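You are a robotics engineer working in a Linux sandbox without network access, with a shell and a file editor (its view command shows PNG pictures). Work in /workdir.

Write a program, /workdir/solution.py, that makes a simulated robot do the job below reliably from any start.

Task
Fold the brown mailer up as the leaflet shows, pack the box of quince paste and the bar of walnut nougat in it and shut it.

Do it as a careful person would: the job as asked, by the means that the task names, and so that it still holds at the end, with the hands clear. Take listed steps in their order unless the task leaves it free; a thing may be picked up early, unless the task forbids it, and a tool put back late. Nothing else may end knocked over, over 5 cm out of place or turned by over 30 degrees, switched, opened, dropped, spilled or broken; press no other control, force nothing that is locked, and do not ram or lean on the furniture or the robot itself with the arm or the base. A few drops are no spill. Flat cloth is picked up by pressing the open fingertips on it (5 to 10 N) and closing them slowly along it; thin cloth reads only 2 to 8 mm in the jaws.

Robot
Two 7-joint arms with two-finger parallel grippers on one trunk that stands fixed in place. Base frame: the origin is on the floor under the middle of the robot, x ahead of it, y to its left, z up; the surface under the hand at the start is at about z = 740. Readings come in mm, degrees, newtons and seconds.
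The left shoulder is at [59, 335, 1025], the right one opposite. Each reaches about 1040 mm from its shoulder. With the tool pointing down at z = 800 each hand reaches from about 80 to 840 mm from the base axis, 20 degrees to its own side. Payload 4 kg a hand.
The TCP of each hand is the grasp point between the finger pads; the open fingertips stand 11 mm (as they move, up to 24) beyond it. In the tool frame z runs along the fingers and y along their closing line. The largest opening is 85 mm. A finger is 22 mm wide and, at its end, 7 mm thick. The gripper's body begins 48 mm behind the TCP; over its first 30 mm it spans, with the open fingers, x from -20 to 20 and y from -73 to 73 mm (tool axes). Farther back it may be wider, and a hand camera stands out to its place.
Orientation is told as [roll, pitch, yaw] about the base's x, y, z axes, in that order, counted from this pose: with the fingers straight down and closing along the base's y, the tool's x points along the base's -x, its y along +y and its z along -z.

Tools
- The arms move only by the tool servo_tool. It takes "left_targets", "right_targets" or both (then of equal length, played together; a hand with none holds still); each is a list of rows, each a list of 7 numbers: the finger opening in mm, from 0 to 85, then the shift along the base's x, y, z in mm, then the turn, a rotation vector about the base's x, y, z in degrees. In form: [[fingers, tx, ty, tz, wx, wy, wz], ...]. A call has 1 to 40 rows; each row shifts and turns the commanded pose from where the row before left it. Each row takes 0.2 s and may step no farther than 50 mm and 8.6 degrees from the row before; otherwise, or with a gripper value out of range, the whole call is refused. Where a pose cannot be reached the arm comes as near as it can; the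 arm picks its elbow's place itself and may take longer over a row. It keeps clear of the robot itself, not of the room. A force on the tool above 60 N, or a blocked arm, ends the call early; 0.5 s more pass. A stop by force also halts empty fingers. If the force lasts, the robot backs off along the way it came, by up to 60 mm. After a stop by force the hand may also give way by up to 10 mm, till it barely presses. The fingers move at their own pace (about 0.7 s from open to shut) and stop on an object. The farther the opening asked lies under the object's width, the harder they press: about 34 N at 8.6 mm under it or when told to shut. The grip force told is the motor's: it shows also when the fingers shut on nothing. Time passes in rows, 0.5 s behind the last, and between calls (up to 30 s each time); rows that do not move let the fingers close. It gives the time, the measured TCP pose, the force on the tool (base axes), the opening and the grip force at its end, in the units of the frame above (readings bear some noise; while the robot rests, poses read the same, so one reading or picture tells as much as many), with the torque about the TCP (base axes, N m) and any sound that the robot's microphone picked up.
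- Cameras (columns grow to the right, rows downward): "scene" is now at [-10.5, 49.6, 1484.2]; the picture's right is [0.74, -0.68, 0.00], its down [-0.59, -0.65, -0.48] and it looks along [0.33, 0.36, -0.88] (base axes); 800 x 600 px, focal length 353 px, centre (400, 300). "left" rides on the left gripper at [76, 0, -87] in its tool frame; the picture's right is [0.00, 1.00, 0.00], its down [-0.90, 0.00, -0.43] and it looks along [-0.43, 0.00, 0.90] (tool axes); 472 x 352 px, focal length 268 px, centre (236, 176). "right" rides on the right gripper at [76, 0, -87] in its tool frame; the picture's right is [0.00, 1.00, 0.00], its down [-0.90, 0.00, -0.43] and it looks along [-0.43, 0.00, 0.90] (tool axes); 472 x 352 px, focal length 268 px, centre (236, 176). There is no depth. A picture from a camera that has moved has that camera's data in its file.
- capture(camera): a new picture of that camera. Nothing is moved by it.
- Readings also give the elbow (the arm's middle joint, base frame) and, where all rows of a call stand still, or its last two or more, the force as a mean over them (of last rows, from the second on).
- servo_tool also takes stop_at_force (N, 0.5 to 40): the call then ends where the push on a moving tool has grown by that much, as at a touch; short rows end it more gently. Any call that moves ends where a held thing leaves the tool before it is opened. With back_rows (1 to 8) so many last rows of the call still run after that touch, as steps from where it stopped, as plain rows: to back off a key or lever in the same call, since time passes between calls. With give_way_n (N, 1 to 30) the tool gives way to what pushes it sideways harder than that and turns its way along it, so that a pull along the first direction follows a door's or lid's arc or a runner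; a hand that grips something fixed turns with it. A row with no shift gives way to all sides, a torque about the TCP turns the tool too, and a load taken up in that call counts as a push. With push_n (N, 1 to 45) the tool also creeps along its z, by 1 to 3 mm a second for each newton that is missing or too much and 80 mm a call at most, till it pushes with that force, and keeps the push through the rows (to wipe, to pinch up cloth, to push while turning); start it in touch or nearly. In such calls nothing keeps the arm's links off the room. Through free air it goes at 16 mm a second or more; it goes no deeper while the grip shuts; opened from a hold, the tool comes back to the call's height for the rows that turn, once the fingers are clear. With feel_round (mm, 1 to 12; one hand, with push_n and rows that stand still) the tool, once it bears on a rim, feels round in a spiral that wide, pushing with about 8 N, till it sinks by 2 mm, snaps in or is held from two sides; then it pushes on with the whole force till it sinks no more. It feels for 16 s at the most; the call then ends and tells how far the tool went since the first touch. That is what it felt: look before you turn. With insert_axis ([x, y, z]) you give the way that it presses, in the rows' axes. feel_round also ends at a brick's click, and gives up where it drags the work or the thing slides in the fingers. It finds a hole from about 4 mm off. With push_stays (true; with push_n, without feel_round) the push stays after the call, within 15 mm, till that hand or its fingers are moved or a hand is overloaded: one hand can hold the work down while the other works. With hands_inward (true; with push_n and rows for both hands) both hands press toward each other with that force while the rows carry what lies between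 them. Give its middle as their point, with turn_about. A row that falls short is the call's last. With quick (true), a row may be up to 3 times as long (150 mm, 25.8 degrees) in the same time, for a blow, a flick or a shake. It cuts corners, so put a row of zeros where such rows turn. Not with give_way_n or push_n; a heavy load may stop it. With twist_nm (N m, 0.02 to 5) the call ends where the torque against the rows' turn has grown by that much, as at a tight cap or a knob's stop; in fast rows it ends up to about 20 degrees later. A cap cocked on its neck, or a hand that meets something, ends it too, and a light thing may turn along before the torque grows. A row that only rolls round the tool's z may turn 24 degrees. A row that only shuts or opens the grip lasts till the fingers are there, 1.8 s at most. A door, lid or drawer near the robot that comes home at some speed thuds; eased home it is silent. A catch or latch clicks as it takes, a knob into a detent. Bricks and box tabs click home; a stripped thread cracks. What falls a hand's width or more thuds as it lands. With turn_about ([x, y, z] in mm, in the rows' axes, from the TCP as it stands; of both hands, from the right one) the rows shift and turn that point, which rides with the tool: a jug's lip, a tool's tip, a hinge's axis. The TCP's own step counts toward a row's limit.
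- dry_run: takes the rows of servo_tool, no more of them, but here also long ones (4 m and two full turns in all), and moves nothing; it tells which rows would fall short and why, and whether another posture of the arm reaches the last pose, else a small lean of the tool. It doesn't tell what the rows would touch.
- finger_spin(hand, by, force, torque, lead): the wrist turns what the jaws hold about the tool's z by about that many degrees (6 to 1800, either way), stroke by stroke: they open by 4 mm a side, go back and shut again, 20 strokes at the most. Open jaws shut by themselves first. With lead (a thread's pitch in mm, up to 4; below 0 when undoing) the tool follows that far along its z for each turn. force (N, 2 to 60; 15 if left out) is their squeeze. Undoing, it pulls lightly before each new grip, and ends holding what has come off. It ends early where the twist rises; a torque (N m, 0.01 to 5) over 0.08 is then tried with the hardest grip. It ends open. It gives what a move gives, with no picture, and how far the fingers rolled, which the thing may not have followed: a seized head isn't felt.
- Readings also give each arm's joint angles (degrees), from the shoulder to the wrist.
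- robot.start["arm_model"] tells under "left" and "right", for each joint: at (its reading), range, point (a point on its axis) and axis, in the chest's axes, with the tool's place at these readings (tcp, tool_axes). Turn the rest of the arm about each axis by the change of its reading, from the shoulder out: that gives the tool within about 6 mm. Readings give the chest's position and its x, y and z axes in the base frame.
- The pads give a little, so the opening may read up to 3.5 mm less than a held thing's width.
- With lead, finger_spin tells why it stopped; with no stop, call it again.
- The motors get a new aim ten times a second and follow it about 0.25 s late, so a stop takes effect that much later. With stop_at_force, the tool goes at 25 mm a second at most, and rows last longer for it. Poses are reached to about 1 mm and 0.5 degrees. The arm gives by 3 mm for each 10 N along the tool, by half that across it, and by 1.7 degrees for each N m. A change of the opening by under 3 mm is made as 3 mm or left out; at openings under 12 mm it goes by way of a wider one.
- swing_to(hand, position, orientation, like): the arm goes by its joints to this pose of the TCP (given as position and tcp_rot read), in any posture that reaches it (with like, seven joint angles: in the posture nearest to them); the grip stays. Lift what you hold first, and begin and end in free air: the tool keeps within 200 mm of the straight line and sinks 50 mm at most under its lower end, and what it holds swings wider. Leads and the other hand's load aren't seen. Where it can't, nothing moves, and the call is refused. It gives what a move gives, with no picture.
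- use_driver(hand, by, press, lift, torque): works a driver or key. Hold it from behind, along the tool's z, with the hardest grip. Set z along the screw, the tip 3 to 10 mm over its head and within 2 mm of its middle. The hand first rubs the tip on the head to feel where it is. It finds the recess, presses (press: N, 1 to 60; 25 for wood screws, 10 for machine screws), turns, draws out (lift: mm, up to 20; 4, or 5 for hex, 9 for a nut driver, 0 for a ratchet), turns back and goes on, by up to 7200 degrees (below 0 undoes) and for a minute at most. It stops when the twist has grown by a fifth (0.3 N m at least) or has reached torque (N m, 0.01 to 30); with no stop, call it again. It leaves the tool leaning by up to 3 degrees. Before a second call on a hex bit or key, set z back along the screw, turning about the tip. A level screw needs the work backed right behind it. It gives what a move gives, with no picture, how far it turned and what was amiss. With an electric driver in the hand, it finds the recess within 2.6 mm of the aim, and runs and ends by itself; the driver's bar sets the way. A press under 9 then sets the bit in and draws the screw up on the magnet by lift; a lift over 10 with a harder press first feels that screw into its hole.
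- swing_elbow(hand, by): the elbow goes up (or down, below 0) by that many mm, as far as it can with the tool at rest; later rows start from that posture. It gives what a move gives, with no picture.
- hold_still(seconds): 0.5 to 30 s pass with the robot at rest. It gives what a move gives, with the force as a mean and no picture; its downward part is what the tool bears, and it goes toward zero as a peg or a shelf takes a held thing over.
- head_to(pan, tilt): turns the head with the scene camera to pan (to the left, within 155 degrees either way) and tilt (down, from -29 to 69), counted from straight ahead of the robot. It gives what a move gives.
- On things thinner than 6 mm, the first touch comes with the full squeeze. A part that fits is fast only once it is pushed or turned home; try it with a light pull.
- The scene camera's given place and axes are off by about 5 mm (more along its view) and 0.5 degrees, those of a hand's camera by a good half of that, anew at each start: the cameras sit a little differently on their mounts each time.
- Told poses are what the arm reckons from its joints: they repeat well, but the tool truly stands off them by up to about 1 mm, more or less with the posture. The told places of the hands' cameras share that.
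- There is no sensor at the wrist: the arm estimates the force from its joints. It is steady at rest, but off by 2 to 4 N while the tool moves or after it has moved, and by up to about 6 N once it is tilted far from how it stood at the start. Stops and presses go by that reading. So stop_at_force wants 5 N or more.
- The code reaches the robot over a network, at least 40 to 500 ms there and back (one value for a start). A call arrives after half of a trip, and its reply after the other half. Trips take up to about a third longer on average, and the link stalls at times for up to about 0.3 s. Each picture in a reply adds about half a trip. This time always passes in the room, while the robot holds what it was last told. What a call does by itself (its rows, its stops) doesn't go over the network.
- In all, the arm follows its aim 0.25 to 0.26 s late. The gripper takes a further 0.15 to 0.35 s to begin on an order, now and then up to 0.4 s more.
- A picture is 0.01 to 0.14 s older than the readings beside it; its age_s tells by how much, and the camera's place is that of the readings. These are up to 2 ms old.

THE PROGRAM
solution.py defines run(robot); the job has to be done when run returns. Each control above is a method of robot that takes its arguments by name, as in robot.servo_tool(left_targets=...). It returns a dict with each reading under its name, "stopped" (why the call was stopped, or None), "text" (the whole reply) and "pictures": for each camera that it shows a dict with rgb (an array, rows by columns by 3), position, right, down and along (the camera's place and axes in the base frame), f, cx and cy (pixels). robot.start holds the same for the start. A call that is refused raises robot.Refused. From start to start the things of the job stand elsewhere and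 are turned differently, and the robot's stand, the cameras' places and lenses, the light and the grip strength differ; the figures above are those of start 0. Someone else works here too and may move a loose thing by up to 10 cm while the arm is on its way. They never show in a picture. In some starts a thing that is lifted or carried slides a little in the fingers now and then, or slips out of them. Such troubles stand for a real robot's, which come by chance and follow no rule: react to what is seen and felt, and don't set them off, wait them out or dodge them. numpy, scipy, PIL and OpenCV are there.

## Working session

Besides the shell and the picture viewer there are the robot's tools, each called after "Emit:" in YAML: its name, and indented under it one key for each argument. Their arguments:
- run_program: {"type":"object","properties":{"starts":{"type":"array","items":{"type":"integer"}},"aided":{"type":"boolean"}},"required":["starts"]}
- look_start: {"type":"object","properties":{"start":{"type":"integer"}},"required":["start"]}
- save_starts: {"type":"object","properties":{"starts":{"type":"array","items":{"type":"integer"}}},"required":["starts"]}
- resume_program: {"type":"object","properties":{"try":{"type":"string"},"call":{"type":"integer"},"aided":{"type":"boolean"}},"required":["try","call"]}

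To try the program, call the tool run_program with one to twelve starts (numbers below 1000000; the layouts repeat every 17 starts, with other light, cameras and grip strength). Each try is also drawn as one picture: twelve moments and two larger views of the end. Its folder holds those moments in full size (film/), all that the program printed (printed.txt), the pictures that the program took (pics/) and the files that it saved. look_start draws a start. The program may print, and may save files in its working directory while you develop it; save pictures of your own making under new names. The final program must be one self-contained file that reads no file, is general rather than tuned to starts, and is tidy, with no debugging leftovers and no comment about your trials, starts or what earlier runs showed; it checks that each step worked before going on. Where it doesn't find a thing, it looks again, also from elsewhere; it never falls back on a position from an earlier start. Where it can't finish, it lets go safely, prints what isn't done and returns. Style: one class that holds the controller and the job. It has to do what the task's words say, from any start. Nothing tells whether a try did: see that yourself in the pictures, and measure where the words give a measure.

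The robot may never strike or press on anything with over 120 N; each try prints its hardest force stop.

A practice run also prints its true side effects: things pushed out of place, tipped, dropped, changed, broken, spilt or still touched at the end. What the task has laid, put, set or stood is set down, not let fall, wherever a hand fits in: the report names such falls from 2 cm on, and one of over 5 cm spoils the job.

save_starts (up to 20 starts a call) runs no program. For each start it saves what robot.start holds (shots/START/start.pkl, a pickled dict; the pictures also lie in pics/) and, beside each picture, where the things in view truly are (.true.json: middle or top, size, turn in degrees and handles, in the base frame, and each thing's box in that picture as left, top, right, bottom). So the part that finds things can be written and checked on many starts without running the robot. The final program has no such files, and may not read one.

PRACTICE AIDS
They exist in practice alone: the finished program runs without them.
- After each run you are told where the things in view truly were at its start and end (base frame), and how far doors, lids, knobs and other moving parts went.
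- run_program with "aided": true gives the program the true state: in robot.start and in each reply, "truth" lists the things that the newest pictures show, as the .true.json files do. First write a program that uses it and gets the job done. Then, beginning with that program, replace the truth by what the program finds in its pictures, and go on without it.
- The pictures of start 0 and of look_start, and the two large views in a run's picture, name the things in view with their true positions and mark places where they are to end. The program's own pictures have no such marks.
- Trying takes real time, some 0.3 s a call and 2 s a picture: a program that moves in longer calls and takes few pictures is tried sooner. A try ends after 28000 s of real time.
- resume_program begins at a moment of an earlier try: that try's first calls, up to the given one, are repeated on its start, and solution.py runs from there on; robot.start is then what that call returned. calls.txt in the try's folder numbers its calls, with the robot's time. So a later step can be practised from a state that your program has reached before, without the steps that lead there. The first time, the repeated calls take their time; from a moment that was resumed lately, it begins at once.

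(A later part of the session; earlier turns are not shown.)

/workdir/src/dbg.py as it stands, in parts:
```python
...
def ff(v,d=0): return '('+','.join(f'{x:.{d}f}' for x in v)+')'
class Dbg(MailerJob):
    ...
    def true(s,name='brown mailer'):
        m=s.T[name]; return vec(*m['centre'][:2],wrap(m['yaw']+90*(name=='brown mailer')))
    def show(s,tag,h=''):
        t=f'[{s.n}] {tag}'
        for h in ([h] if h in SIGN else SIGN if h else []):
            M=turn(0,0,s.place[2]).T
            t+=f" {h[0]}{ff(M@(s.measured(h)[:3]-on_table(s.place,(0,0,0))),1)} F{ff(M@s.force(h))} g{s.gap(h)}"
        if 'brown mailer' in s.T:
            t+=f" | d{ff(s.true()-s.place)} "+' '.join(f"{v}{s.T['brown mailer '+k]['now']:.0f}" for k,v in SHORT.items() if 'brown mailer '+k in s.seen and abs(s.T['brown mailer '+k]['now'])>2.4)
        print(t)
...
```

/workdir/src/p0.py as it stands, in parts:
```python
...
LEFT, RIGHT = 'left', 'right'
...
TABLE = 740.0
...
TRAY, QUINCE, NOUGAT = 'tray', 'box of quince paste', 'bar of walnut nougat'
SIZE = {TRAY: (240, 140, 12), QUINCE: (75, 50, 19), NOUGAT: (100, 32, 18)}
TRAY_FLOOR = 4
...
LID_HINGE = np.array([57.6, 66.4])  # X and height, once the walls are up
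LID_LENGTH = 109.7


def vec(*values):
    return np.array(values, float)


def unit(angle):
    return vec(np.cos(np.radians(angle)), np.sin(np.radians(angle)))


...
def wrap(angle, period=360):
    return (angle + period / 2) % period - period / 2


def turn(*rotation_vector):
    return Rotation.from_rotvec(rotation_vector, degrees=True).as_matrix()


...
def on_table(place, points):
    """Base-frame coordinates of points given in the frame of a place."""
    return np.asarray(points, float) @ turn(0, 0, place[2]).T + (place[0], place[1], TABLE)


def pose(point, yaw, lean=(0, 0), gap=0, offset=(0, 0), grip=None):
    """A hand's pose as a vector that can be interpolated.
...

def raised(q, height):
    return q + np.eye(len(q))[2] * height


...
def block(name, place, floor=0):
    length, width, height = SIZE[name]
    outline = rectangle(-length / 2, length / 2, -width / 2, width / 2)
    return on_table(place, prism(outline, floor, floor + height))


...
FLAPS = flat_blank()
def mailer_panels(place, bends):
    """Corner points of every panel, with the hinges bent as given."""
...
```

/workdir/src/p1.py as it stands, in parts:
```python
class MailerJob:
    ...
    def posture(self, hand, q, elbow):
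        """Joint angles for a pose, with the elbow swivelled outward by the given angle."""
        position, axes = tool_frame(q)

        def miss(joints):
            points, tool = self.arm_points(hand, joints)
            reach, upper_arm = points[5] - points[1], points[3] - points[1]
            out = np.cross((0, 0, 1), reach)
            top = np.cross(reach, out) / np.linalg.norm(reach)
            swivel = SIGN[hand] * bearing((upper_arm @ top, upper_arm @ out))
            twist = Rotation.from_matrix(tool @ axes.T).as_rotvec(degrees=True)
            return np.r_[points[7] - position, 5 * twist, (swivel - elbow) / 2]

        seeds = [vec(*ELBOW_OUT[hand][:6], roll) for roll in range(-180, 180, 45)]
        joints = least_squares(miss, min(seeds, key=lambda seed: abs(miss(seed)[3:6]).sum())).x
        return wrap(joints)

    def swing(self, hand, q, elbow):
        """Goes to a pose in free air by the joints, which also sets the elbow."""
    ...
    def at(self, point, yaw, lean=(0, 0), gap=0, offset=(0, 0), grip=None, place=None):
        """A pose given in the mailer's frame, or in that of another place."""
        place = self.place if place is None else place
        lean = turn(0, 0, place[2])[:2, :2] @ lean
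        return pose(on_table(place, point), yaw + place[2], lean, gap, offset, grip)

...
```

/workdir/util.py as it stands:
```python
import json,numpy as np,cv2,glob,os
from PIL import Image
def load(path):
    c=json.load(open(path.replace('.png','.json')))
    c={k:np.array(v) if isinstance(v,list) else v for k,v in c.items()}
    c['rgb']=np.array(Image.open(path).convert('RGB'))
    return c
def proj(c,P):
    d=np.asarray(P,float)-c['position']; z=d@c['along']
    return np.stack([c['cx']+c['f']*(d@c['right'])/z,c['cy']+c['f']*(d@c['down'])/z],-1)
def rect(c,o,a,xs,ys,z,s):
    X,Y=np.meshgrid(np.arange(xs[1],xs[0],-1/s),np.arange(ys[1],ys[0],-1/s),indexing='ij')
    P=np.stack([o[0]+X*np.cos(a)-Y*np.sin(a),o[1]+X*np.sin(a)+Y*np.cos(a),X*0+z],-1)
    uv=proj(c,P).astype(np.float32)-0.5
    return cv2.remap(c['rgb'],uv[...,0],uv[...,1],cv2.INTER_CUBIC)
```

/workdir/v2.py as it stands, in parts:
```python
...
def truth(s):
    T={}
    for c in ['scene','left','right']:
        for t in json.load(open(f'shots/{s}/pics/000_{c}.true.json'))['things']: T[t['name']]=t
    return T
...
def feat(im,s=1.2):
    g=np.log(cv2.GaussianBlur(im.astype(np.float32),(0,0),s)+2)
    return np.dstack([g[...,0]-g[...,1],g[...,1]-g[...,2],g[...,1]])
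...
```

View /workdir/pics/a.png

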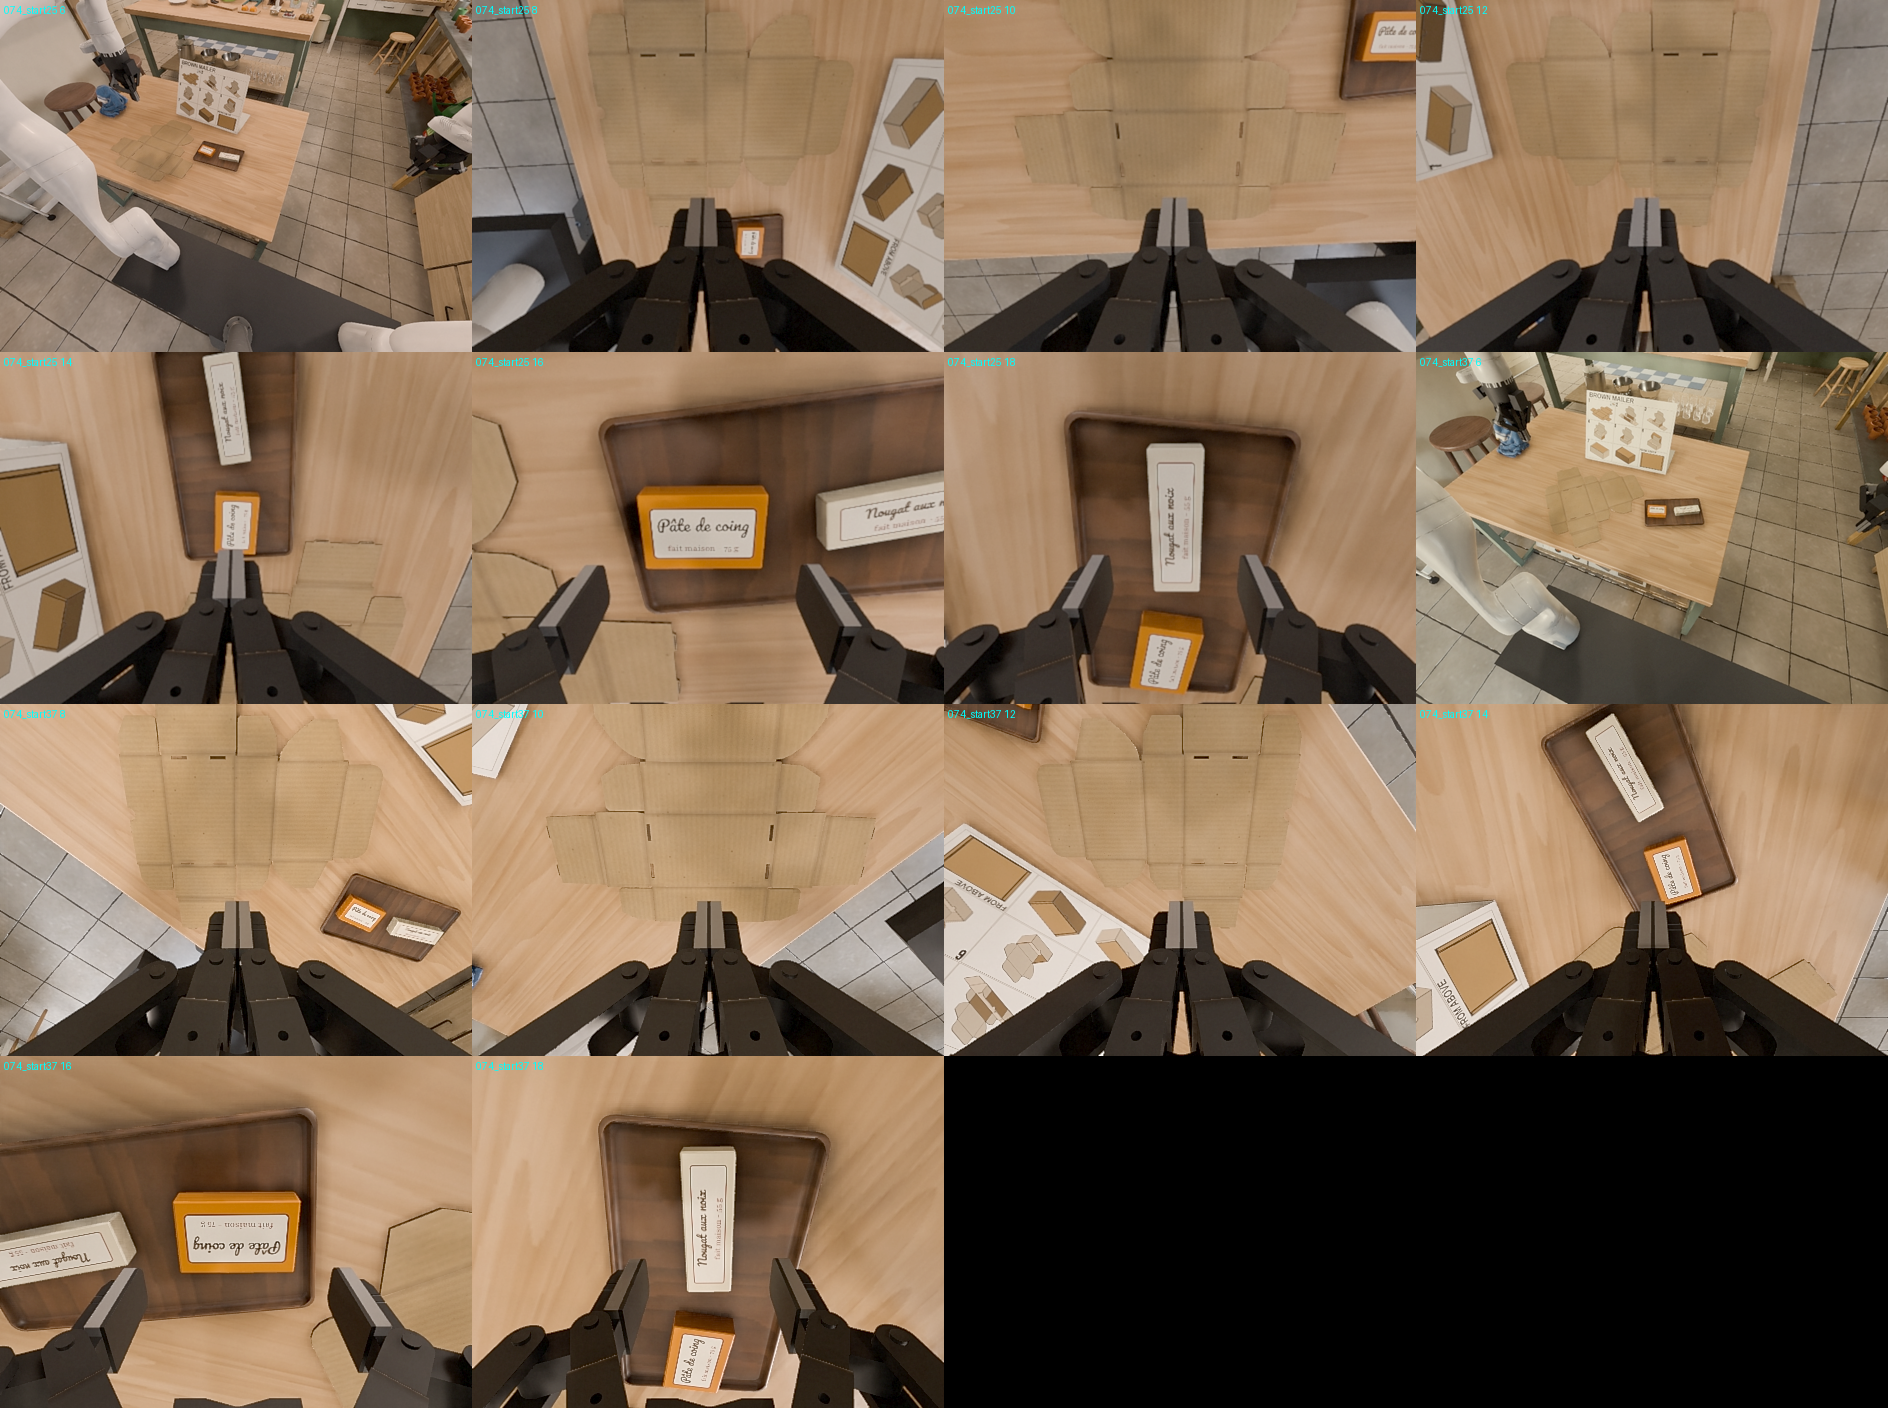

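```bash
cd /workdir && cat > w2.py <<'E'
import pickle,glob,numpy as np,cv2
from v2 import feat
for d in sorted(glob.glob('runs/074*/log.pkl')):
    t=''
    for e in pickle.load(open(d,'rb')):
        F=feat(e['pic']['rgb'],.8); m=(F[...,0]>.15)&(F[...,0]<.45)&(F[...,1]<.75); m&=F[...,2]>np.percentile(F[...,2][m],90)-.35
        f=F[...,1]-2*F[...,0]; lo=m&(f<np.percentile(f[m],40))
        t+=' '+' '.join(f'{x:.2f}' for x in np.median(F[lo],0))+' |'
    print(d[5:16],t)
L=pickle.load(open('runs/074_start25/log.pkl','rb'))
F=feat(L[5]['pic']['rgb'],.8)
for n,(u,v) in dict(table=(60,100),tray=(330,80),rim=(250,48),rim2=(140,130),qside=(230,140),qtop=(172,190),label=(230,190),ntop=(400,180),nside=(400,135),nend=(350,170),finger=(90,280),pad=(115,225),card=(170,310)).items(): print(n,np.round(F[v,u]-F[100,60],2),end='; ')
E
python w2.py
```

```text
074_start22  0.36 0.40 4.85 | 0.27 0.33 4.76 | 0.29 0.37 4.71 | 0.30 0.38 4.72 | 0.29 0.34 4.79 | 0.29 0.36 4.81 | 0.28 0.32 4.89 |
074_start25  0.35 0.38 4.75 | 0.32 0.38 4.66 | 0.31 0.36 4.75 | 0.32 0.38 4.71 | 0.32 0.37 4.73 | 0.32 0.37 4.70 | 0.32 0.38 4.62 |
074_start37  0.29 0.45 4.86 | 0.29 0.35 4.99 | 0.30 0.35 4.92 | 0.29 0.35 4.90 | 0.30 0.35 4.91 | 0.31 0.38 4.85 | 0.31 0.38 4.88 |
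074_start45  0.27 0.33 4.80 | 0.27 0.32 4.89 | 0.31 0.38 4.79 | 0.29 0.35 4.82 | 0.29 0.34 4.87 | 0.31 0.38 4.67 | 0.30 0.35 4.84 |
table [0. 0. 0.]; tray [ 0.16  0.1  -1.17]; rim [ 0.09  0.1  -0.73]; rim2 [ 0.19  0.16 -0.92]; qside [ 0.46  2.68 -0.73]; qtop [ 0.38  1.71 -0.5 ]; label [-0.23 -0.27  0.3 ]; ntop [-0.24 -0.28  0.4 ]; nside [-0.14 -0.11 -0.16]; nend [-0.06 -0.   -0.6 ]; finger [-0.09 -0.23 -1.93]; pad [-0.18 -0.26 -0.23]; card [-0.03  0.04 -0.02]; 
```

```bash
cd /workdir && python - <<'E'
s=open('src/p1.py').read()
s=s.replace("""        joints = least_squares(miss, min(seeds, key=lambda seed: abs(miss(seed)[3:6]).sum())).x
        return wrap(joints)
""","""        seed = min(seeds, key=lambda joints: abs(miss(joints)[3:6]).sum())
        bounds = (-170, 0, -170, 2, -170, 0, -360), (170, 126, 170, 145, 170, 117, 360)
        return wrap(least_squares(miss, seed, bounds=bounds).x)
""")
open('src/p1.py','w').write(s)
s=open('src/p0.py').read()
s+='''def smooth(image, sigma):
    return cv2.GaussianBlur(image.astype(np.float32), (0, 0), sigma)


def grown(mask, pixels):
    """A mask widened by so many pixels, or narrowed where that is below 0."""
    disc = cv2.getStructuringElement(cv2.MORPH_ELLIPSE, (2 * abs(pixels) + 1,) * 2)
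    return (cv2.dilate if pixels > 0 else cv2.erode)(mask.astype(np.uint8), disc) > 0


def painted(size, point_sets):
    """The union of the convex hulls of sets of (column, row) points, with soft edges."""
    canvas = np.zeros((2 * size[0], 2 * size[1]), np.uint8)
    for points in point_sets:
        hull = cv2.convexHull(np.round(np.clip(2 * points + 0.5, -9e3, 9e3) * 16).astype(np.int32))
        cv2.fillConvexPoly(canvas, hull, 255, shift=4)
    return cv2.resize(canvas, size[::-1], interpolation=cv2.INTER_AREA).astype(np.float32) / 255


def plan_mask(bodies):
    """What the bodies cover on the plan of the table."""
    return painted(PLAN.shape[:2], [(body[:, :2] - PLAN[0, 0]) / PLAN_STEP for body in bodies])


'''
s=s.replace('''LID_LENGTH = 109.7
''','''LID_LENGTH = 109.7
CARD_TINT = 0.11  # how much yellower than the table the card looks, see tint()

PLAN_STEP = 4  # a grid over the table, for searching and for finding room
PLAN = np.dstack(np.meshgrid(np.arange(40, 1240, PLAN_STEP), np.arange(-800, 1280, PLAN_STEP)))
''')
open('src/p0.py','w').write(s)
E
cat > src/p2.py <<'E'
    # ------------------------------------------------------------------ cameras

    def view(self, camera):
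        """A new picture, with its colours as (red, yellow, light) against the table's."""
        view = dict(self.call('capture', camera=camera)['pictures'][camera], camera=camera)
        red, green, blue = np.log(smooth(view['rgb'], 0.8) + 2).transpose(2, 0, 1)
        colour = np.array([red - green, green - blue, green])
        wood = (colour[0] > 0.15) & (colour[0] < 0.45) & (colour[1] < 0.75)
        if wood.mean() < 0.01:
            raise RuntimeError(f'the {camera} camera shows no table')
        wood &= green > np.percentile(green[wood], 90) - 0.35
        tint = colour[1] - 2 * colour[0]
        wood &= tint < np.percentile(tint[wood], 50)
        view['colour'] = colour - np.median(colour[:, wood], axis=1)[:, None, None]
        return view

    def pixels(self, view, points, error=None):
        """Where points show in a view. error is how the left camera sits off its mount."""
        local = (points - view['position']) @ np.transpose([view[axis] for axis in
                                                            ('right', 'down', 'along')])
        if view['camera'] == LEFT:
            error = self.camera_error if error is None else error
            local = (local - error[:3]) @ turn(*error[3:])
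        spread = view['f'] * local[..., :2] / np.maximum(local[..., 2:], 1)
        return spread + (view['cx'] - 0.5, view['cy'] - 0.5)

    def silhouette(self, view, bodies, error=None):
        return painted(view['rgb'].shape[:2], [self.pixels(view, body, error) for body in bodies])

    def on_plan(self, view, image, height=0):
        """An image of a view, laid onto the plan at a height over the table."""
        grid = self.pixels(view, np.dstack([PLAN, np.full(PLAN.shape[:2], TABLE + height)]))
        return cv2.remap(image.astype(np.float32), grid.astype(np.float32), None, cv2.INTER_LINEAR)

    @staticmethod
    def tint(view):
        """How card-like each pixel is, whatever its shade, and where table or card show."""
        red, yellow, light = view['colour']
        wood = (abs(red) < 0.11) & (yellow > -0.14) & (yellow < 0.35) & (light > -0.65)
        return yellow - 2 * red, grown(grown(grown(wood, 1), -1), -2)

    def card_clue(self, view, bodies):
        """1 for card and 0 for table around the expected bodies, and where that is known."""
        tint, known = self.tint(view)
        expected = smooth(self.silhouette(view, bodies), 1.2)
        known &= smooth(expected, 16) > 0.002
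        if known.sum() < 500:
            return tint, known * 0
        rows, columns = np.indices(tint.shape) / 300
        terms = np.dstack([expected, rows ** 0, rows, columns, rows ** 2, rows * columns,
                           columns ** 2])
        used = known
        for _ in range(3):
            factors = np.linalg.lstsq(terms[used], tint[used], rcond=None)[0]
            used = known & (abs(smooth((tint - terms @ factors) * known, 2)) < CARD_TINT / 2)
        contrast = np.clip(factors[0], 0.7 * CARD_TINT, 1.5 * CARD_TINT)
        return np.clip((tint - terms[..., 1:] @ factors[1:]) / contrast, -0.5, 1.5), known

    @staticmethod
    def thing_clue(view, name):
        """1 where the tray or a sweet shows and 0 beside it, and where that is known."""
        red, yellow, light = view['colour']
        white = (red < -0.13) & (light > 0.1)
        orange = (yellow > 0.5) & (red > 0.1) & (light > -1.2)
        robot = grown((red < -0.07) & (light < -1.2), 2)
        if name == TRAY:
            known = ~grown((red < -0.11) | orange, 1) & ~robot
            return np.clip((-0.25 - light) / 0.45, 0, 1), known
        if name == QUINCE:
            return orange * 1.0, ~robot & ~(grown(white, 2) & ~orange)
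        return grown(grown(white, 4), -4) * 1.0, ~robot

    def fit(self, views, clue, model, start, spread, step):
        """The values for which the model's silhouettes agree best with the views.

        model gives bodies and a camera error for the values. spread is how far from start
        they are expected, step a change that moves an edge by about a pixel.
        """
        values, start = vec(*start), vec(*start)
        for blur in (6, 3, 1.5):
            clues = [clue(view, model(values)[0]) for view in views]

            def miss(v):
                bodies, error = model(v)
                parts = [smooth(known * (self.silhouette(view, bodies, error) - evidence), blur)
                         for view, (evidence, known) in zip(views, clues)]
                return np.concatenate([part[::2, ::2].ravel() * blur ** 0.5 for part in parts]
                                      + [(v - start) / spread])

            for _ in range(4):
                now = miss(values)
                slopes = np.transpose([miss(values + d) - miss(values - d) for d in np.diag(step)])
                change = 2 * np.linalg.solve(slopes.T @ slopes, slopes.T @ now)
                values = values - np.clip(change, -3 * blur, 3 * blur) * step
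                if abs(change).max() < 0.1 * blur:
                    break
        return values

    @staticmethod
    def search(evidence, bodies_at, headings):
        """The place on the plan where a shape stands out most from its surroundings."""
        best = (-np.inf, None)
        middle = PLAN[PLAN.shape[0] // 2, PLAN.shape[1] // 2]
        for heading in headings:
            shape = plan_mask(bodies_at((*middle, heading)))
            ring = grown(shape > 0.5, 5) & (shape < 0.1)
            score = cv2.filter2D(evidence, -1, shape / shape.sum() - ring / np.float32(ring.sum()),
                                 borderType=cv2.BORDER_CONSTANT)
            spot = np.unravel_index(score.argmax(), score.shape)
            if score[spot] > best[0]:
                best = score[spot], vec(*PLAN[spot], heading)
        return best

    def find_blank(self, view):
        """The place of the flat blank in a view of the whole table, or None."""
        tint, known = self.tint(view)
        evidence = self.on_plan(view, np.clip(tint / CARD_TINT, -0.5, 1.5) * known)
        score, place = self.search(evidence, lambda place: mailer_panels(place, self.bends),
                                   range(-180, 180, 6))
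        self.note('blank', score)
        return place if score > 0.4 else None

    def find_thing(self, view, name):
        """The place of the tray or of a sweet in a view, or None."""
        floor = 0 if name == TRAY else TRAY_FLOOR
        evidence, known = self.thing_clue(view, name)
        if name == TRAY:
            seen = known * (2 * evidence - 1)
        else:
            seen = evidence + 0.5 * ~known * (name == QUINCE)
        score, place = self.search(self.on_plan(view, seen, floor + SIZE[name][2]),
                                   lambda place: [block(name, place)], range(0, 180, 10))
        self.note(name, score)
        if score < (0.9 if name == TRAY else 0.45):
            return None
        corners = slice(1, None, 2) if name == NOUGAT else slice(None)  # only its top is white
        return self.fit([view], lambda *_: (evidence, known),
                        lambda place: ([block(name, place, floor)[corners]], None),
                        place, (20, 20, 15), (0.8, 0.8, 1))

    def fit_mailer(self, views, hinges=(), calibrate=False):
        """Updates the mailer's place and the named hinges, or the left camera's error."""
        def model(values):
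            bends = {**self.bends, **dict(zip(hinges, values[3:]))}
            return mailer_panels(values[:3], bends), values[3:] if calibrate else None

        if calibrate:
            rest = self.camera_error, [3] * 3 + [0.35] * 3, [1] * 3 + [0.2] * 3
        else:
            rest = [self.bends[name] for name in hinges], [12] * len(hinges), [1.5] * len(hinges)
        values = self.fit(views, self.card_clue, model, np.r_[self.place, rest[0]],
                          np.r_[30, 30, 10, rest[1]], np.r_[1, 1, 0.4, rest[2]])
        self.place = values[:3]
        self.bends.update(zip(hinges, values[3:]))
        if calibrate:
            self.camera_error = values[3:]

    def note(self, *a): pass

E
cat > off.py <<'E'
"""offline harness"""
import pickle,glob,sys,time,numpy as np
exec(''.join(open(f).read() for f in sorted(glob.glob('src/p[0-9].py'))+['src/dbg.py']))
class Off(Dbg):
    def __init__(s): s.camera_error=np.zeros(6); s.place=np.zeros(3); s.bends=dict.fromkeys(FLAPS,0.); s.notes=[]
    def call(s,control,**kw): return {'pictures':{s.e['cam']:s.e['pic']}}
    def load(s,e): s.e=e; s.T=e['T']; return s.view(e['cam'])
    def note(s,*a): s.notes.append(a[1])
def err(p,t,per=360): return 'None' if p is None else ff((*(p-t)[:2],wrap(p[2]-t[2],per)),1)
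E
cat > w3.py <<'E'
from off import *
for d in sorted(glob.glob('runs/074*/log.pkl')):
    L=pickle.load(open(d,'rb')); c=Off(); V=[c.load(e) for e in L]; t0=time.time()
    p=c.find_blank(V[0]); t=f'{d[9:16]} scene {err(p,c.true())}'; c.place=p; c.fit_mailer(V[:1]); t+=err(c.place,c.true())
    t+=f' {time.time()-t0:.1f}s single'
    for v in V[1:4]: c.fit_mailer([v]); t+=err(c.place,c.true())
    t0=time.time(); c.fit_mailer(V[1:4],calibrate=True); t+=f' cal {err(c.place,c.true())} {ff(c.camera_error,2)} {time.time()-t0:.1f}s'
    for v in V[1:4]: c.fit_mailer([v]); t+=err(c.place,c.true())
    print(t); t='   '
    for n,k,i in((TRAY,'walnut sweets tray',(0,4)),(QUINCE,QUINCE,(0,4,5)),(NOUGAT,NOUGAT,(0,4,6))):
        t+=n[:8]+''.join(err(c.find_thing(V[j],n),c.true(k)+(0,0,90*(n==TRAY)),180) for j in i)
    print(t,ff(c.notes,2))
E
python w3.py
```

```text
start22 scene (0.0,3.0,-1.0)(-0.9,1.8,0.2) 1.2s single(-1.3,2.0,0.0)(-0.4,2.9,-0.1)(2.0,-1.4,-0.1) cal (0.1,0.9,-0.3) (3.03,-4.99,4.02,-0.53,-0.18,0.20) 1.8s(0.2,0.7,-0.2)(-0.1,0.9,-0.4)(0.2,0.5,-0.4)
   tray(-4.4,4.0,-0.1)(-3.4,-1.6,-0.8)box of q(4.8,1.1,0.4)(0.2,1.1,-1.1)(1.7,0.7,-0.9)bar of w(-0.5,3.2,-0.4)(-0.6,-1.8,-1.0)(-2.1,-1.6,-0.9) (0.95,1.52,1.17,0.64,0.63,0.71,0.87,0.83,0.88)
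start25 scene (13.0,-2.0,3.0)(11.4,2.7,0.2) 1.3s single(-2.5,0.9,0.5)(0.9,0.8,0.4)(0.7,-2.5,0.2) cal (-1.0,-1.2,0.8) (1.74,-0.31,-0.66,-0.28,0.10,-0.46) 1.5s(-1.0,-1.4,1.0)(-0.9,-1.1,0.8)(-0.9,-1.1,0.7)
   tray(11.8,-1.4,0.4)(-1.6,-2.2,-0.0)box of q(18.2,-14.3,-71.6)(0.4,-2.8,0.5)(2.0,-0.3,0.6)bar of w(11.7,-3.2,0.0)(0.7,-2.7,0.9)(0.8,-4.6,0.7) (0.78,1.38,1.21,0.45,0.61,0.66,0.91,0.89,0.92)
start37 scene (-7.0,5.0,-2.0)(-11.4,0.4,-0.2) 1.3s single(2.2,-0.9,0.1)(0.6,-3.1,-0.1)(-2.4,-2.2,-0.1) cal (0.1,-1.0,-0.3) (-2.63,0.22,-3.49,-0.34,0.11,0.26) 1.7s(0.5,-1.5,-0.2)(0.2,-0.8,-0.3)(-0.1,-1.5,-0.3)
   tray(-11.6,-1.2,-0.6)(0.3,-3.0,-1.5)box of q(-9.7,-0.6,0.3)(1.4,2.5,0.3)(0.0,-2.4,-0.3)bar of w(-11.0,2.0,1.2)(0.2,-1.4,0.4)(1.5,-0.6,0.2) (0.82,1.33,1.21,0.46,0.55,0.67,0.88,0.89,0.89)
start45 scene (0.0,9.0,0.0)(-0.3,10.1,-0.2) 1.1s single(1.3,-2.9,-0.1)(-2.6,-1.9,-0.3)(-1.2,0.5,-0.3) cal (-0.3,-1.3,0.1) (-2.95,-3.55,3.78,-0.17,0.20,-0.26) 1.6s(-0.3,-1.7,0.2)(-0.4,-1.3,0.0)(-0.1,-1.1,0.0)
   tray(-5.1,5.9,-0.4)(-3.3,-5.7,0.3)box of q(2.6,9.6,1.1)(-0.3,-1.9,0.0)(1.5,-1.7,-0.1)bar of w(-1.7,8.0,0.7)(0.3,-1.5,-0.0)(-1.1,-2.6,0.1) (0.89,1.38,1.28,0.62,0.67,0.67,0.87,0.91,0.91)
```

```bash
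cd /workdir && python - <<'E'
s=open('src/p2.py').read()
s=s.replace("""            return orange * 1.0, ~robot & ~(grown(white, 2) & ~orange)
        return grown(grown(white, 4), -4) * 1.0, ~robot
""","""            return np.maximum(orange, 0.7 * white), ~robot & (orange | ~grown(white, 2))
        return grown(grown(white, 4), -4) * 1.0, ~robot
""")
s=s.replace("""        if name == TRAY:
            seen = known * (2 * evidence - 1)
        else:
            seen = evidence + 0.5 * ~known * (name == QUINCE)
""","""        seen = known * (2 * evidence - 1) if name == TRAY else evidence
""").replace("if score < (0.9 if name == TRAY else 0.45):","if score < {TRAY: 0.9, QUINCE: 0.5, NOUGAT: 0.65}[name]:")
s=s.replace("""    def note(self, *a): pass
""","""    def look(self, point, yaw, height):
        \"\"\"A view of a point on the table, with the left fingertips this high over it.\"\"\"
        spot = point[:2] - unit(yaw) * (0.25 * height - 50)
        self.travel(LEFT, pose((*spot, TABLE + height), yaw, gap=85))
        return self.view(LEFT)

    def check_mailer(self, hinges, point=(20, 0), yaw=-270, height=280):
        \"\"\"Looks at the mailer and measures the hinges: name -> the angles it may stand at.\"\"\"
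        view = self.look(on_table(self.place, (*point, 0)), yaw + self.place[2], height)
        for _ in range(2):
            evidence, known = self.card_clue(view, mailer_panels(self.place, self.bends))
            for name, angles in hinges.items():
                def mismatch(angle):
                    shape = self.silhouette(view, mailer_panels(self.place,
                                                                {**self.bends, name: angle}))
                    return (known * (shape - evidence) ** 2).sum() + abs(angle - self.bends[name])

                self.bends[name] = min([self.bends[name], *angles], key=mismatch)
            self.fit_mailer([view], list(hinges))
        self.note('check', hinges)

    def survey(self):
        \"\"\"Finds the blank, the tray and the free part of the table, with the arms aside.\"\"\"
        self.swing(RIGHT, RIGHT_PARK, 15)
        self.swing(LEFT, pose((450, 600, TABLE + 340), -90), 45)
        for pan, tilt in ((22, 55), (45, 50), (-5, 50), (22, 35)):
            self.call('head_to', pan=pan, tilt=tilt)
            view = self.view('scene')
            blank, self.tray = self.find_blank(view), self.find_thing(view, TRAY)
            if blank is not None and self.tray is not None:
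                break
        else:
            raise RuntimeError('the blank and the tray were not both found')
        self.place = blank
        self.fit_mailer([view])
        blank = self.place
        red, yellow, light = (smooth(part, 1.5) for part in view['colour'])
        wood = (red > -0.08) & (red < 0.1) & (abs(yellow) < 0.16) & (light > -0.55)
        things = plan_mask(mailer_panels(blank, self.bends) + [block(TRAY, self.tray)])
        free = grown(grown((self.on_plan(view, wood) > 0.5) | grown(things > 0, 5), -4), 4)
        parts = cv2.connectedComponents(free.astype(np.uint8))[1]
        self.free = parts == np.median(parts[things > 0.5])

    def note(self, *a): pass
""")
open('src/p2.py','w').write(s)
s=open('src/p0.py').read()
s=s.replace('''def raised(q''','''RIGHT_PARK = pose((330, -480, TABLE + 310), -70)


def raised(q''')
open('src/p0.py','w').write(s)
E
cat > w4.py <<'E'
from off import *
import json
from v2 import truth
from PIL import Image
tiles=[]
E=[dict(cam='scene',pic=pickle.load(open(f'shots/{s}/start.pkl','rb'))['pictures']['scene'],T=truth(s)) for s in range(17)]
E+=[pickle.load(open(d,'rb'))[0] for d in sorted(glob.glob('runs/074*/log.pkl'))]
Off.swing=lambda *a:None
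for i,e in enumerate(E):
    c=Off(); c.e=e; c.T=e['T']
    try: c.survey()
    except RuntimeError as x: print(i,x,c.notes[:2]); continue
    rows=c.free[(PLAN[:,0,1]>180)&(PLAN[:,0,1]<320)]; front=np.median(PLAN[0,rows.argmax(1),0])
    cols=c.free[:,(PLAN[0,:,0]>front+30)&(PLAN[0,:,0]<front+300)]; right=np.median(PLAN[cols.argmax(0),0,1])
    print(i,err(c.place,c.true()),ff(c.tray),ff(c.notes,2),front,right)
    tiles.append(cv2.resize((c.free*200+plan_mask(mailer_panels(c.place,c.bends)+[block(TRAY,c.tray)])*55).astype(np.uint8).T[::-1,::-1],None,fx=.5,fy=.5))
tiles+=[tiles[0]*0]*(-len(tiles)%6)
Image.fromarray(np.vstack([np.hstack(tiles[i:i+6]) for i in range(0,len(tiles),6)])).save('pics/a.png')
E
python w4.py
```

```text
0 (-5.5,7.2,0.2) (455,243,175) (0.74,1.46) 248.0 -4.0
1 (-5.0,-0.2,-0.1) (469,186,131) (0.91,1.36) 236.0 -68.0
2 (1.1,-2.0,-0.5) (485,218,101) (0.59,1.42) 244.0 -32.0
3 (-2.4,3.8,-0.6) (612,173,113) (0.94,1.32) 300.0 -64.0
4 (8.7,7.0,-0.3) (438,191,50) (0.59,1.38) 256.0 -528.0
5 (-1.2,-8.3,0.0) (401,-207,98) (0.91,1.36) 200.0 -476.0
6 (-12.4,-7.0,-0.2) (469,237,171) (0.84,1.39) 284.0 -72.0
7 (-5.0,0.5,0.1) (455,244,160) (0.65,1.43) 244.0 -20.0
8 (12.1,-1.1,0.2) (581,351,93) (0.46,1.31) 260.0 -28.0
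9 (-12.7,10.6,0.1) (424,278,-4) (0.82,1.41) 232.0 -8.0
10 (4.3,5.5,-0.9) (419,238,51) (0.70,1.55) 248.0 -16.0
11 (-6.0,-3.5,-0.5) (413,202,54) (0.70,1.49) 240.0 -72.0
12 (4.4,-3.1,0.2) (395,253,78) (0.77,1.47) 248.0 -24.0
13 (4.3,-4.1,-0.2) (485,211,138) (0.94,1.51) 308.0 -64.0
14 (-5.6,-11.8,0.2) (494,204,77) (0.82,1.41) 248.0 -76.0
15 (-1.2,2.3,0.3) (473,253,38) (0.70,1.48) 248.0 -20.0
16 (2.7,10.7,-0.6) (538,184,101) (0.79,1.48) 300.0 -60.0
17 (-0.9,1.8,0.2) (408,-197,97) (0.95,1.52) 200.0 -464.0
18 (11.4,2.7,0.2) (585,354,93) (0.78,1.38) 248.0 -24.0
19 (-11.4,0.4,-0.2) (606,170,113) (0.82,1.33) 284.0 -72.0
20 (-0.3,10.1,-0.2) (420,214,55) (0.89,1.38) 248.0 -60.0
```

View /workdir/pics/a.png

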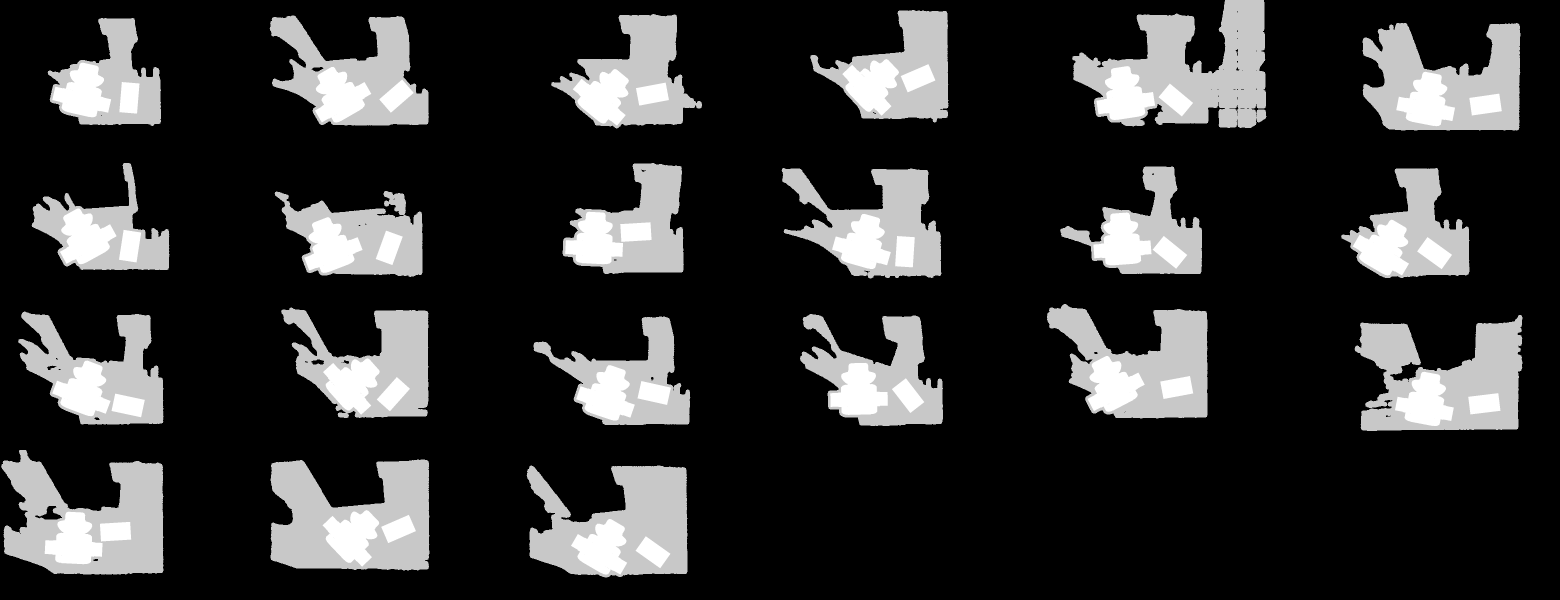

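```bash
cd /workdir && python - <<'E'
s=open('src/p2.py').read()
a=s.index("        self.place = blank\n        self.fit_mailer([view])"); b=s.index("    def note(")
s=s[:a]+'''        self.place = blank
        self.fit_mailer([view])
        self.map_table(view)

    def map_table(self, view):
        """Finds the table's front and right edges, and what stands on the table."""
        def edge(profile, coordinates, inside):
            step = abs(profile[:, 4:] - profile[:, :-4]).T @ (3, 2, 1)
            beyond = np.flatnonzero((step > 0.3) & (coordinates[2:-2] < inside))
            if not len(beyond):
                raise RuntimeError('an edge of the table was not found')
            first = max(beyond[-1] - 5, 0)
            return coordinates[2 + first + step[first:beyond[-1] + 1].argmax()]

        colour = np.array([self.on_plan(view, part) for part in view['colour']])
        x, y = PLAN[0, :, 0], PLAN[:, 0, 1]
        tray = block(TRAY, self.tray)
        things = grown(plan_mask(mailer_panels(self.place, self.bends) + [tray]) > 0, 3)
        near = (x > self.place[0] - 120) & (x < self.place[0] + 280)
        self.right_edge = edge(np.median(colour[:, :, near], axis=2), y, tray[:, 1].min() - 15)
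        near = (y > self.right_edge + 30) & (y < self.right_edge + 600)
        self.front_edge = edge(np.median(colour[:, near], axis=1), x, self.place[0] - 80)
        standing = (smooth(colour[0], 1) < -0.14) & ~things & (x > self.front_edge + 40)
        self.blocked = grown(grown(standing & (y[:, None] > self.right_edge + 40), 8), -8)

'''+s[b:]
open('src/p2.py','w').write(s)
s=open('w4.py').read()
a=s.index("    rows=c.free"); b=s.index("    tiles.append")
s=s[:a]+"    print(i,ff((c.front_edge,c.right_edge)),ff(vec(c.front_edge,c.right_edge)-(c.place-c.true())[:2]),end=' | ')\n    c.free=~c.blocked&(PLAN[...,0]>c.front_edge)&(PLAN[...,1]>c.right_edge)\n"+s[b:]
open('w4.py','w').write(s)
E
python w4.py
```

```text
0 (244,-4) (249,-11) | 1 (236,16) (241,16) | 2 (252,-24) (251,-22) | 3 (288,-64) (290,-68) | 4 (304,-68) (295,-75) | 5 (252,-472) (253,-464) | 6 (276,100) (288,107) | 7 (244,-20) (249,-20) | 8 (264,-28) (252,-27) | 9 (240,-4) (253,-15) | 10 (244,-16) (240,-22) | 11 (236,-72) (242,-69) | 12 (300,-24) (296,-21) | 13 (352,-64) (348,-60) | 14 (232,-32) (238,-20) | 15 (232,-20) (233,-22) | 16 (288,-60) (285,-71) | 17 (200,-464) (201,-466) | 18 (308,-24) (297,-27) | 19 (280,-68) (291,-68) | 20 (300,-60) (300,-70) | 
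```

View /workdir/pics/a.png

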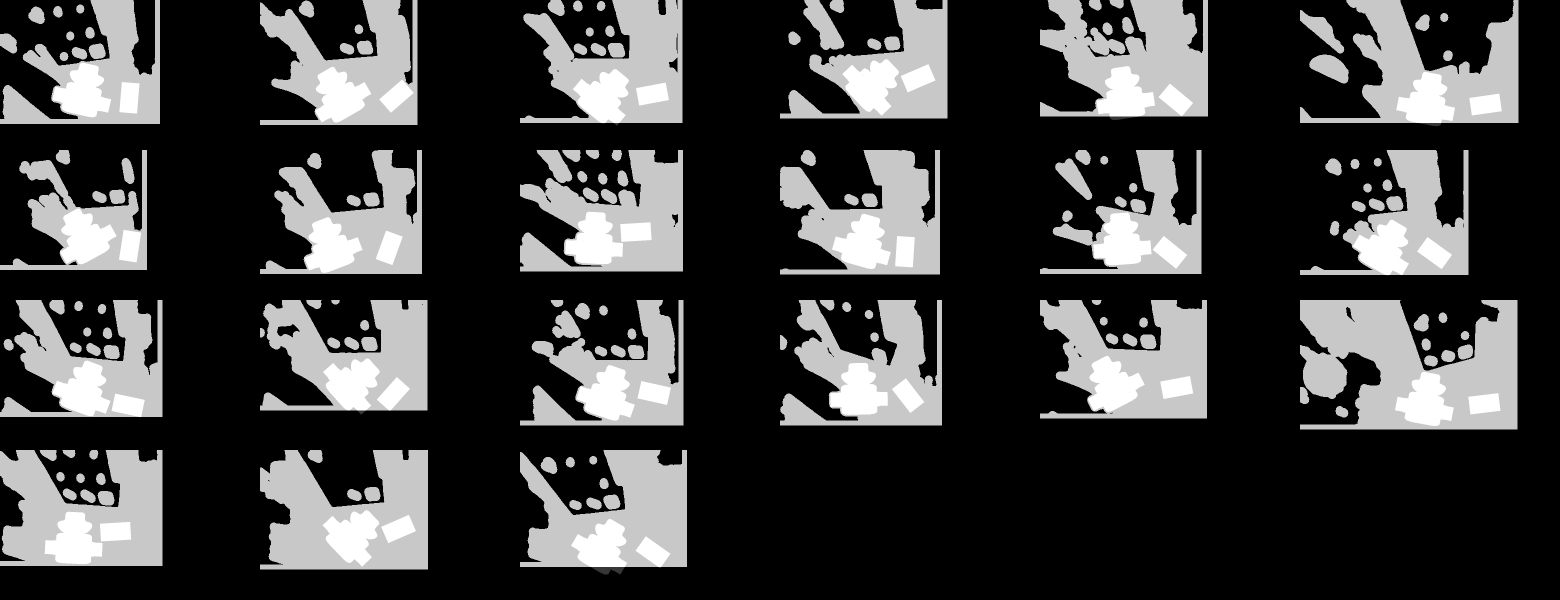

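```bash
cd /workdir && cat > w5.py <<'E'
from off import *
from v2 import truth
E=[dict(cam='scene',pic=pickle.load(open(f'shots/{s}/start.pkl','rb'))['pictures']['scene'],T=truth(s)) for s in range(17)]
E+=[pickle.load(open(d,'rb'))[0] for d in sorted(glob.glob('runs/074*/log.pkl'))]
for i in (0,4,5,12,13,17,18,19,20):
    c=Off(); v=c.load(E[i]); col=np.array([c.on_plan(v,p) for p in v['colour']]); x,y=PLAN[0,:,0],PLAN[:,0,1]
    p=np.median(col[:,(y>0)&(y<550)],axis=1); st=abs(p[:,4:]-p[:,:-4]).T@(3,2,1)
    print(i,'x',' '.join(f'{a}:{b:.2f}' for a,b,l,r in zip(x[3:-3],st[1:-1],st[:-2],st[2:]) if b>=max(l,r,.12) and a<420))
    p=np.median(col[:,:,(x>300)&(x<600)],axis=2); st=abs(p[:,4:]-p[:,:-4]).T@(3,2,1)
    print('   y',' '.join(f'{a}:{b:.2f}' for a,b,l,r in zip(y[3:-3],st[1:-1],st[:-2],st[2:]) if b>=max(l,r,.25) and -560<a<100))
E
python w5.py
```

```text
0 x 52:0.18 76:0.12 128:0.12 164:0.81 196:1.05 212:1.24 224:1.26 244:1.22 252:0.90 272:0.13 280:0.13 300:0.32 328:0.22 340:0.24 356:0.31 376:0.12 392:0.14
   y -464:0.67 -420:1.41 -404:1.38 -268:0.90 -252:0.89 -120:0.66 -104:0.67 -4:0.89
4 x 164:0.81 208:1.32 224:1.68 240:0.79 248:0.95 256:1.13 304:0.36 340:0.12 348:0.16
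   y -532:0.32 -460:1.05 -444:0.97 -308:1.28 -292:1.26 -156:1.11 -140:1.14 -68:0.67
5 x 68:0.61 88:0.15 160:0.50 184:1.30 196:1.81 228:0.19 236:0.16
   y -528:0.32 -512:0.31 -472:0.75 -332:0.29 -216:0.76 -180:0.84 -112:0.49 -88:0.33 -80:0.36
12 x 160:0.85 184:0.12 204:0.95 224:0.92 248:1.07 256:0.91 300:0.43 336:0.34 360:0.25 372:0.25 400:0.17 416:0.15
   y -376:0.66 -288:1.18 -272:1.15 -136:0.42 -120:0.44 -28:0.88
13 x 172:0.86 224:0.13 236:0.89 252:1.02 268:1.27 280:1.35 296:1.52 308:1.39 332:0.19 356:0.34
   y -376:0.60 -300:1.20 -284:1.18 -148:0.80 -132:0.58 -64:1.03
17 x 164:0.65 184:1.35 200:2.03 240:0.22 272:0.17
   y -516:0.84 -500:0.88 -464:0.53 -324:0.27 -208:0.67 -172:0.74 -104:0.38 -88:0.29 -68:0.26
18 x 168:0.69 200:0.12 220:1.38 236:1.19 264:0.72 280:0.17 308:0.33 328:0.14 364:0.18 388:0.16
   y -532:0.30 -452:0.60 -436:0.53 -296:0.54 -280:0.49 -144:0.73 -128:0.70 -24:0.96
19 x 152:1.05 228:0.88 244:0.91 260:0.91 280:1.16 300:0.68 340:0.18 396:0.18
   y -552:0.29 -544:0.30 -472:0.59 -456:0.54 -320:0.88 -304:0.86 -164:0.66 -148:0.61 -68:0.94
20 x 164:0.67 212:1.19 228:1.69 252:0.81 272:0.13 300:0.29
   y -548:0.28 -464:0.60 -448:0.57 -312:0.72 -296:0.69 -156:0.49 -140:0.48 -60:0.94
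```

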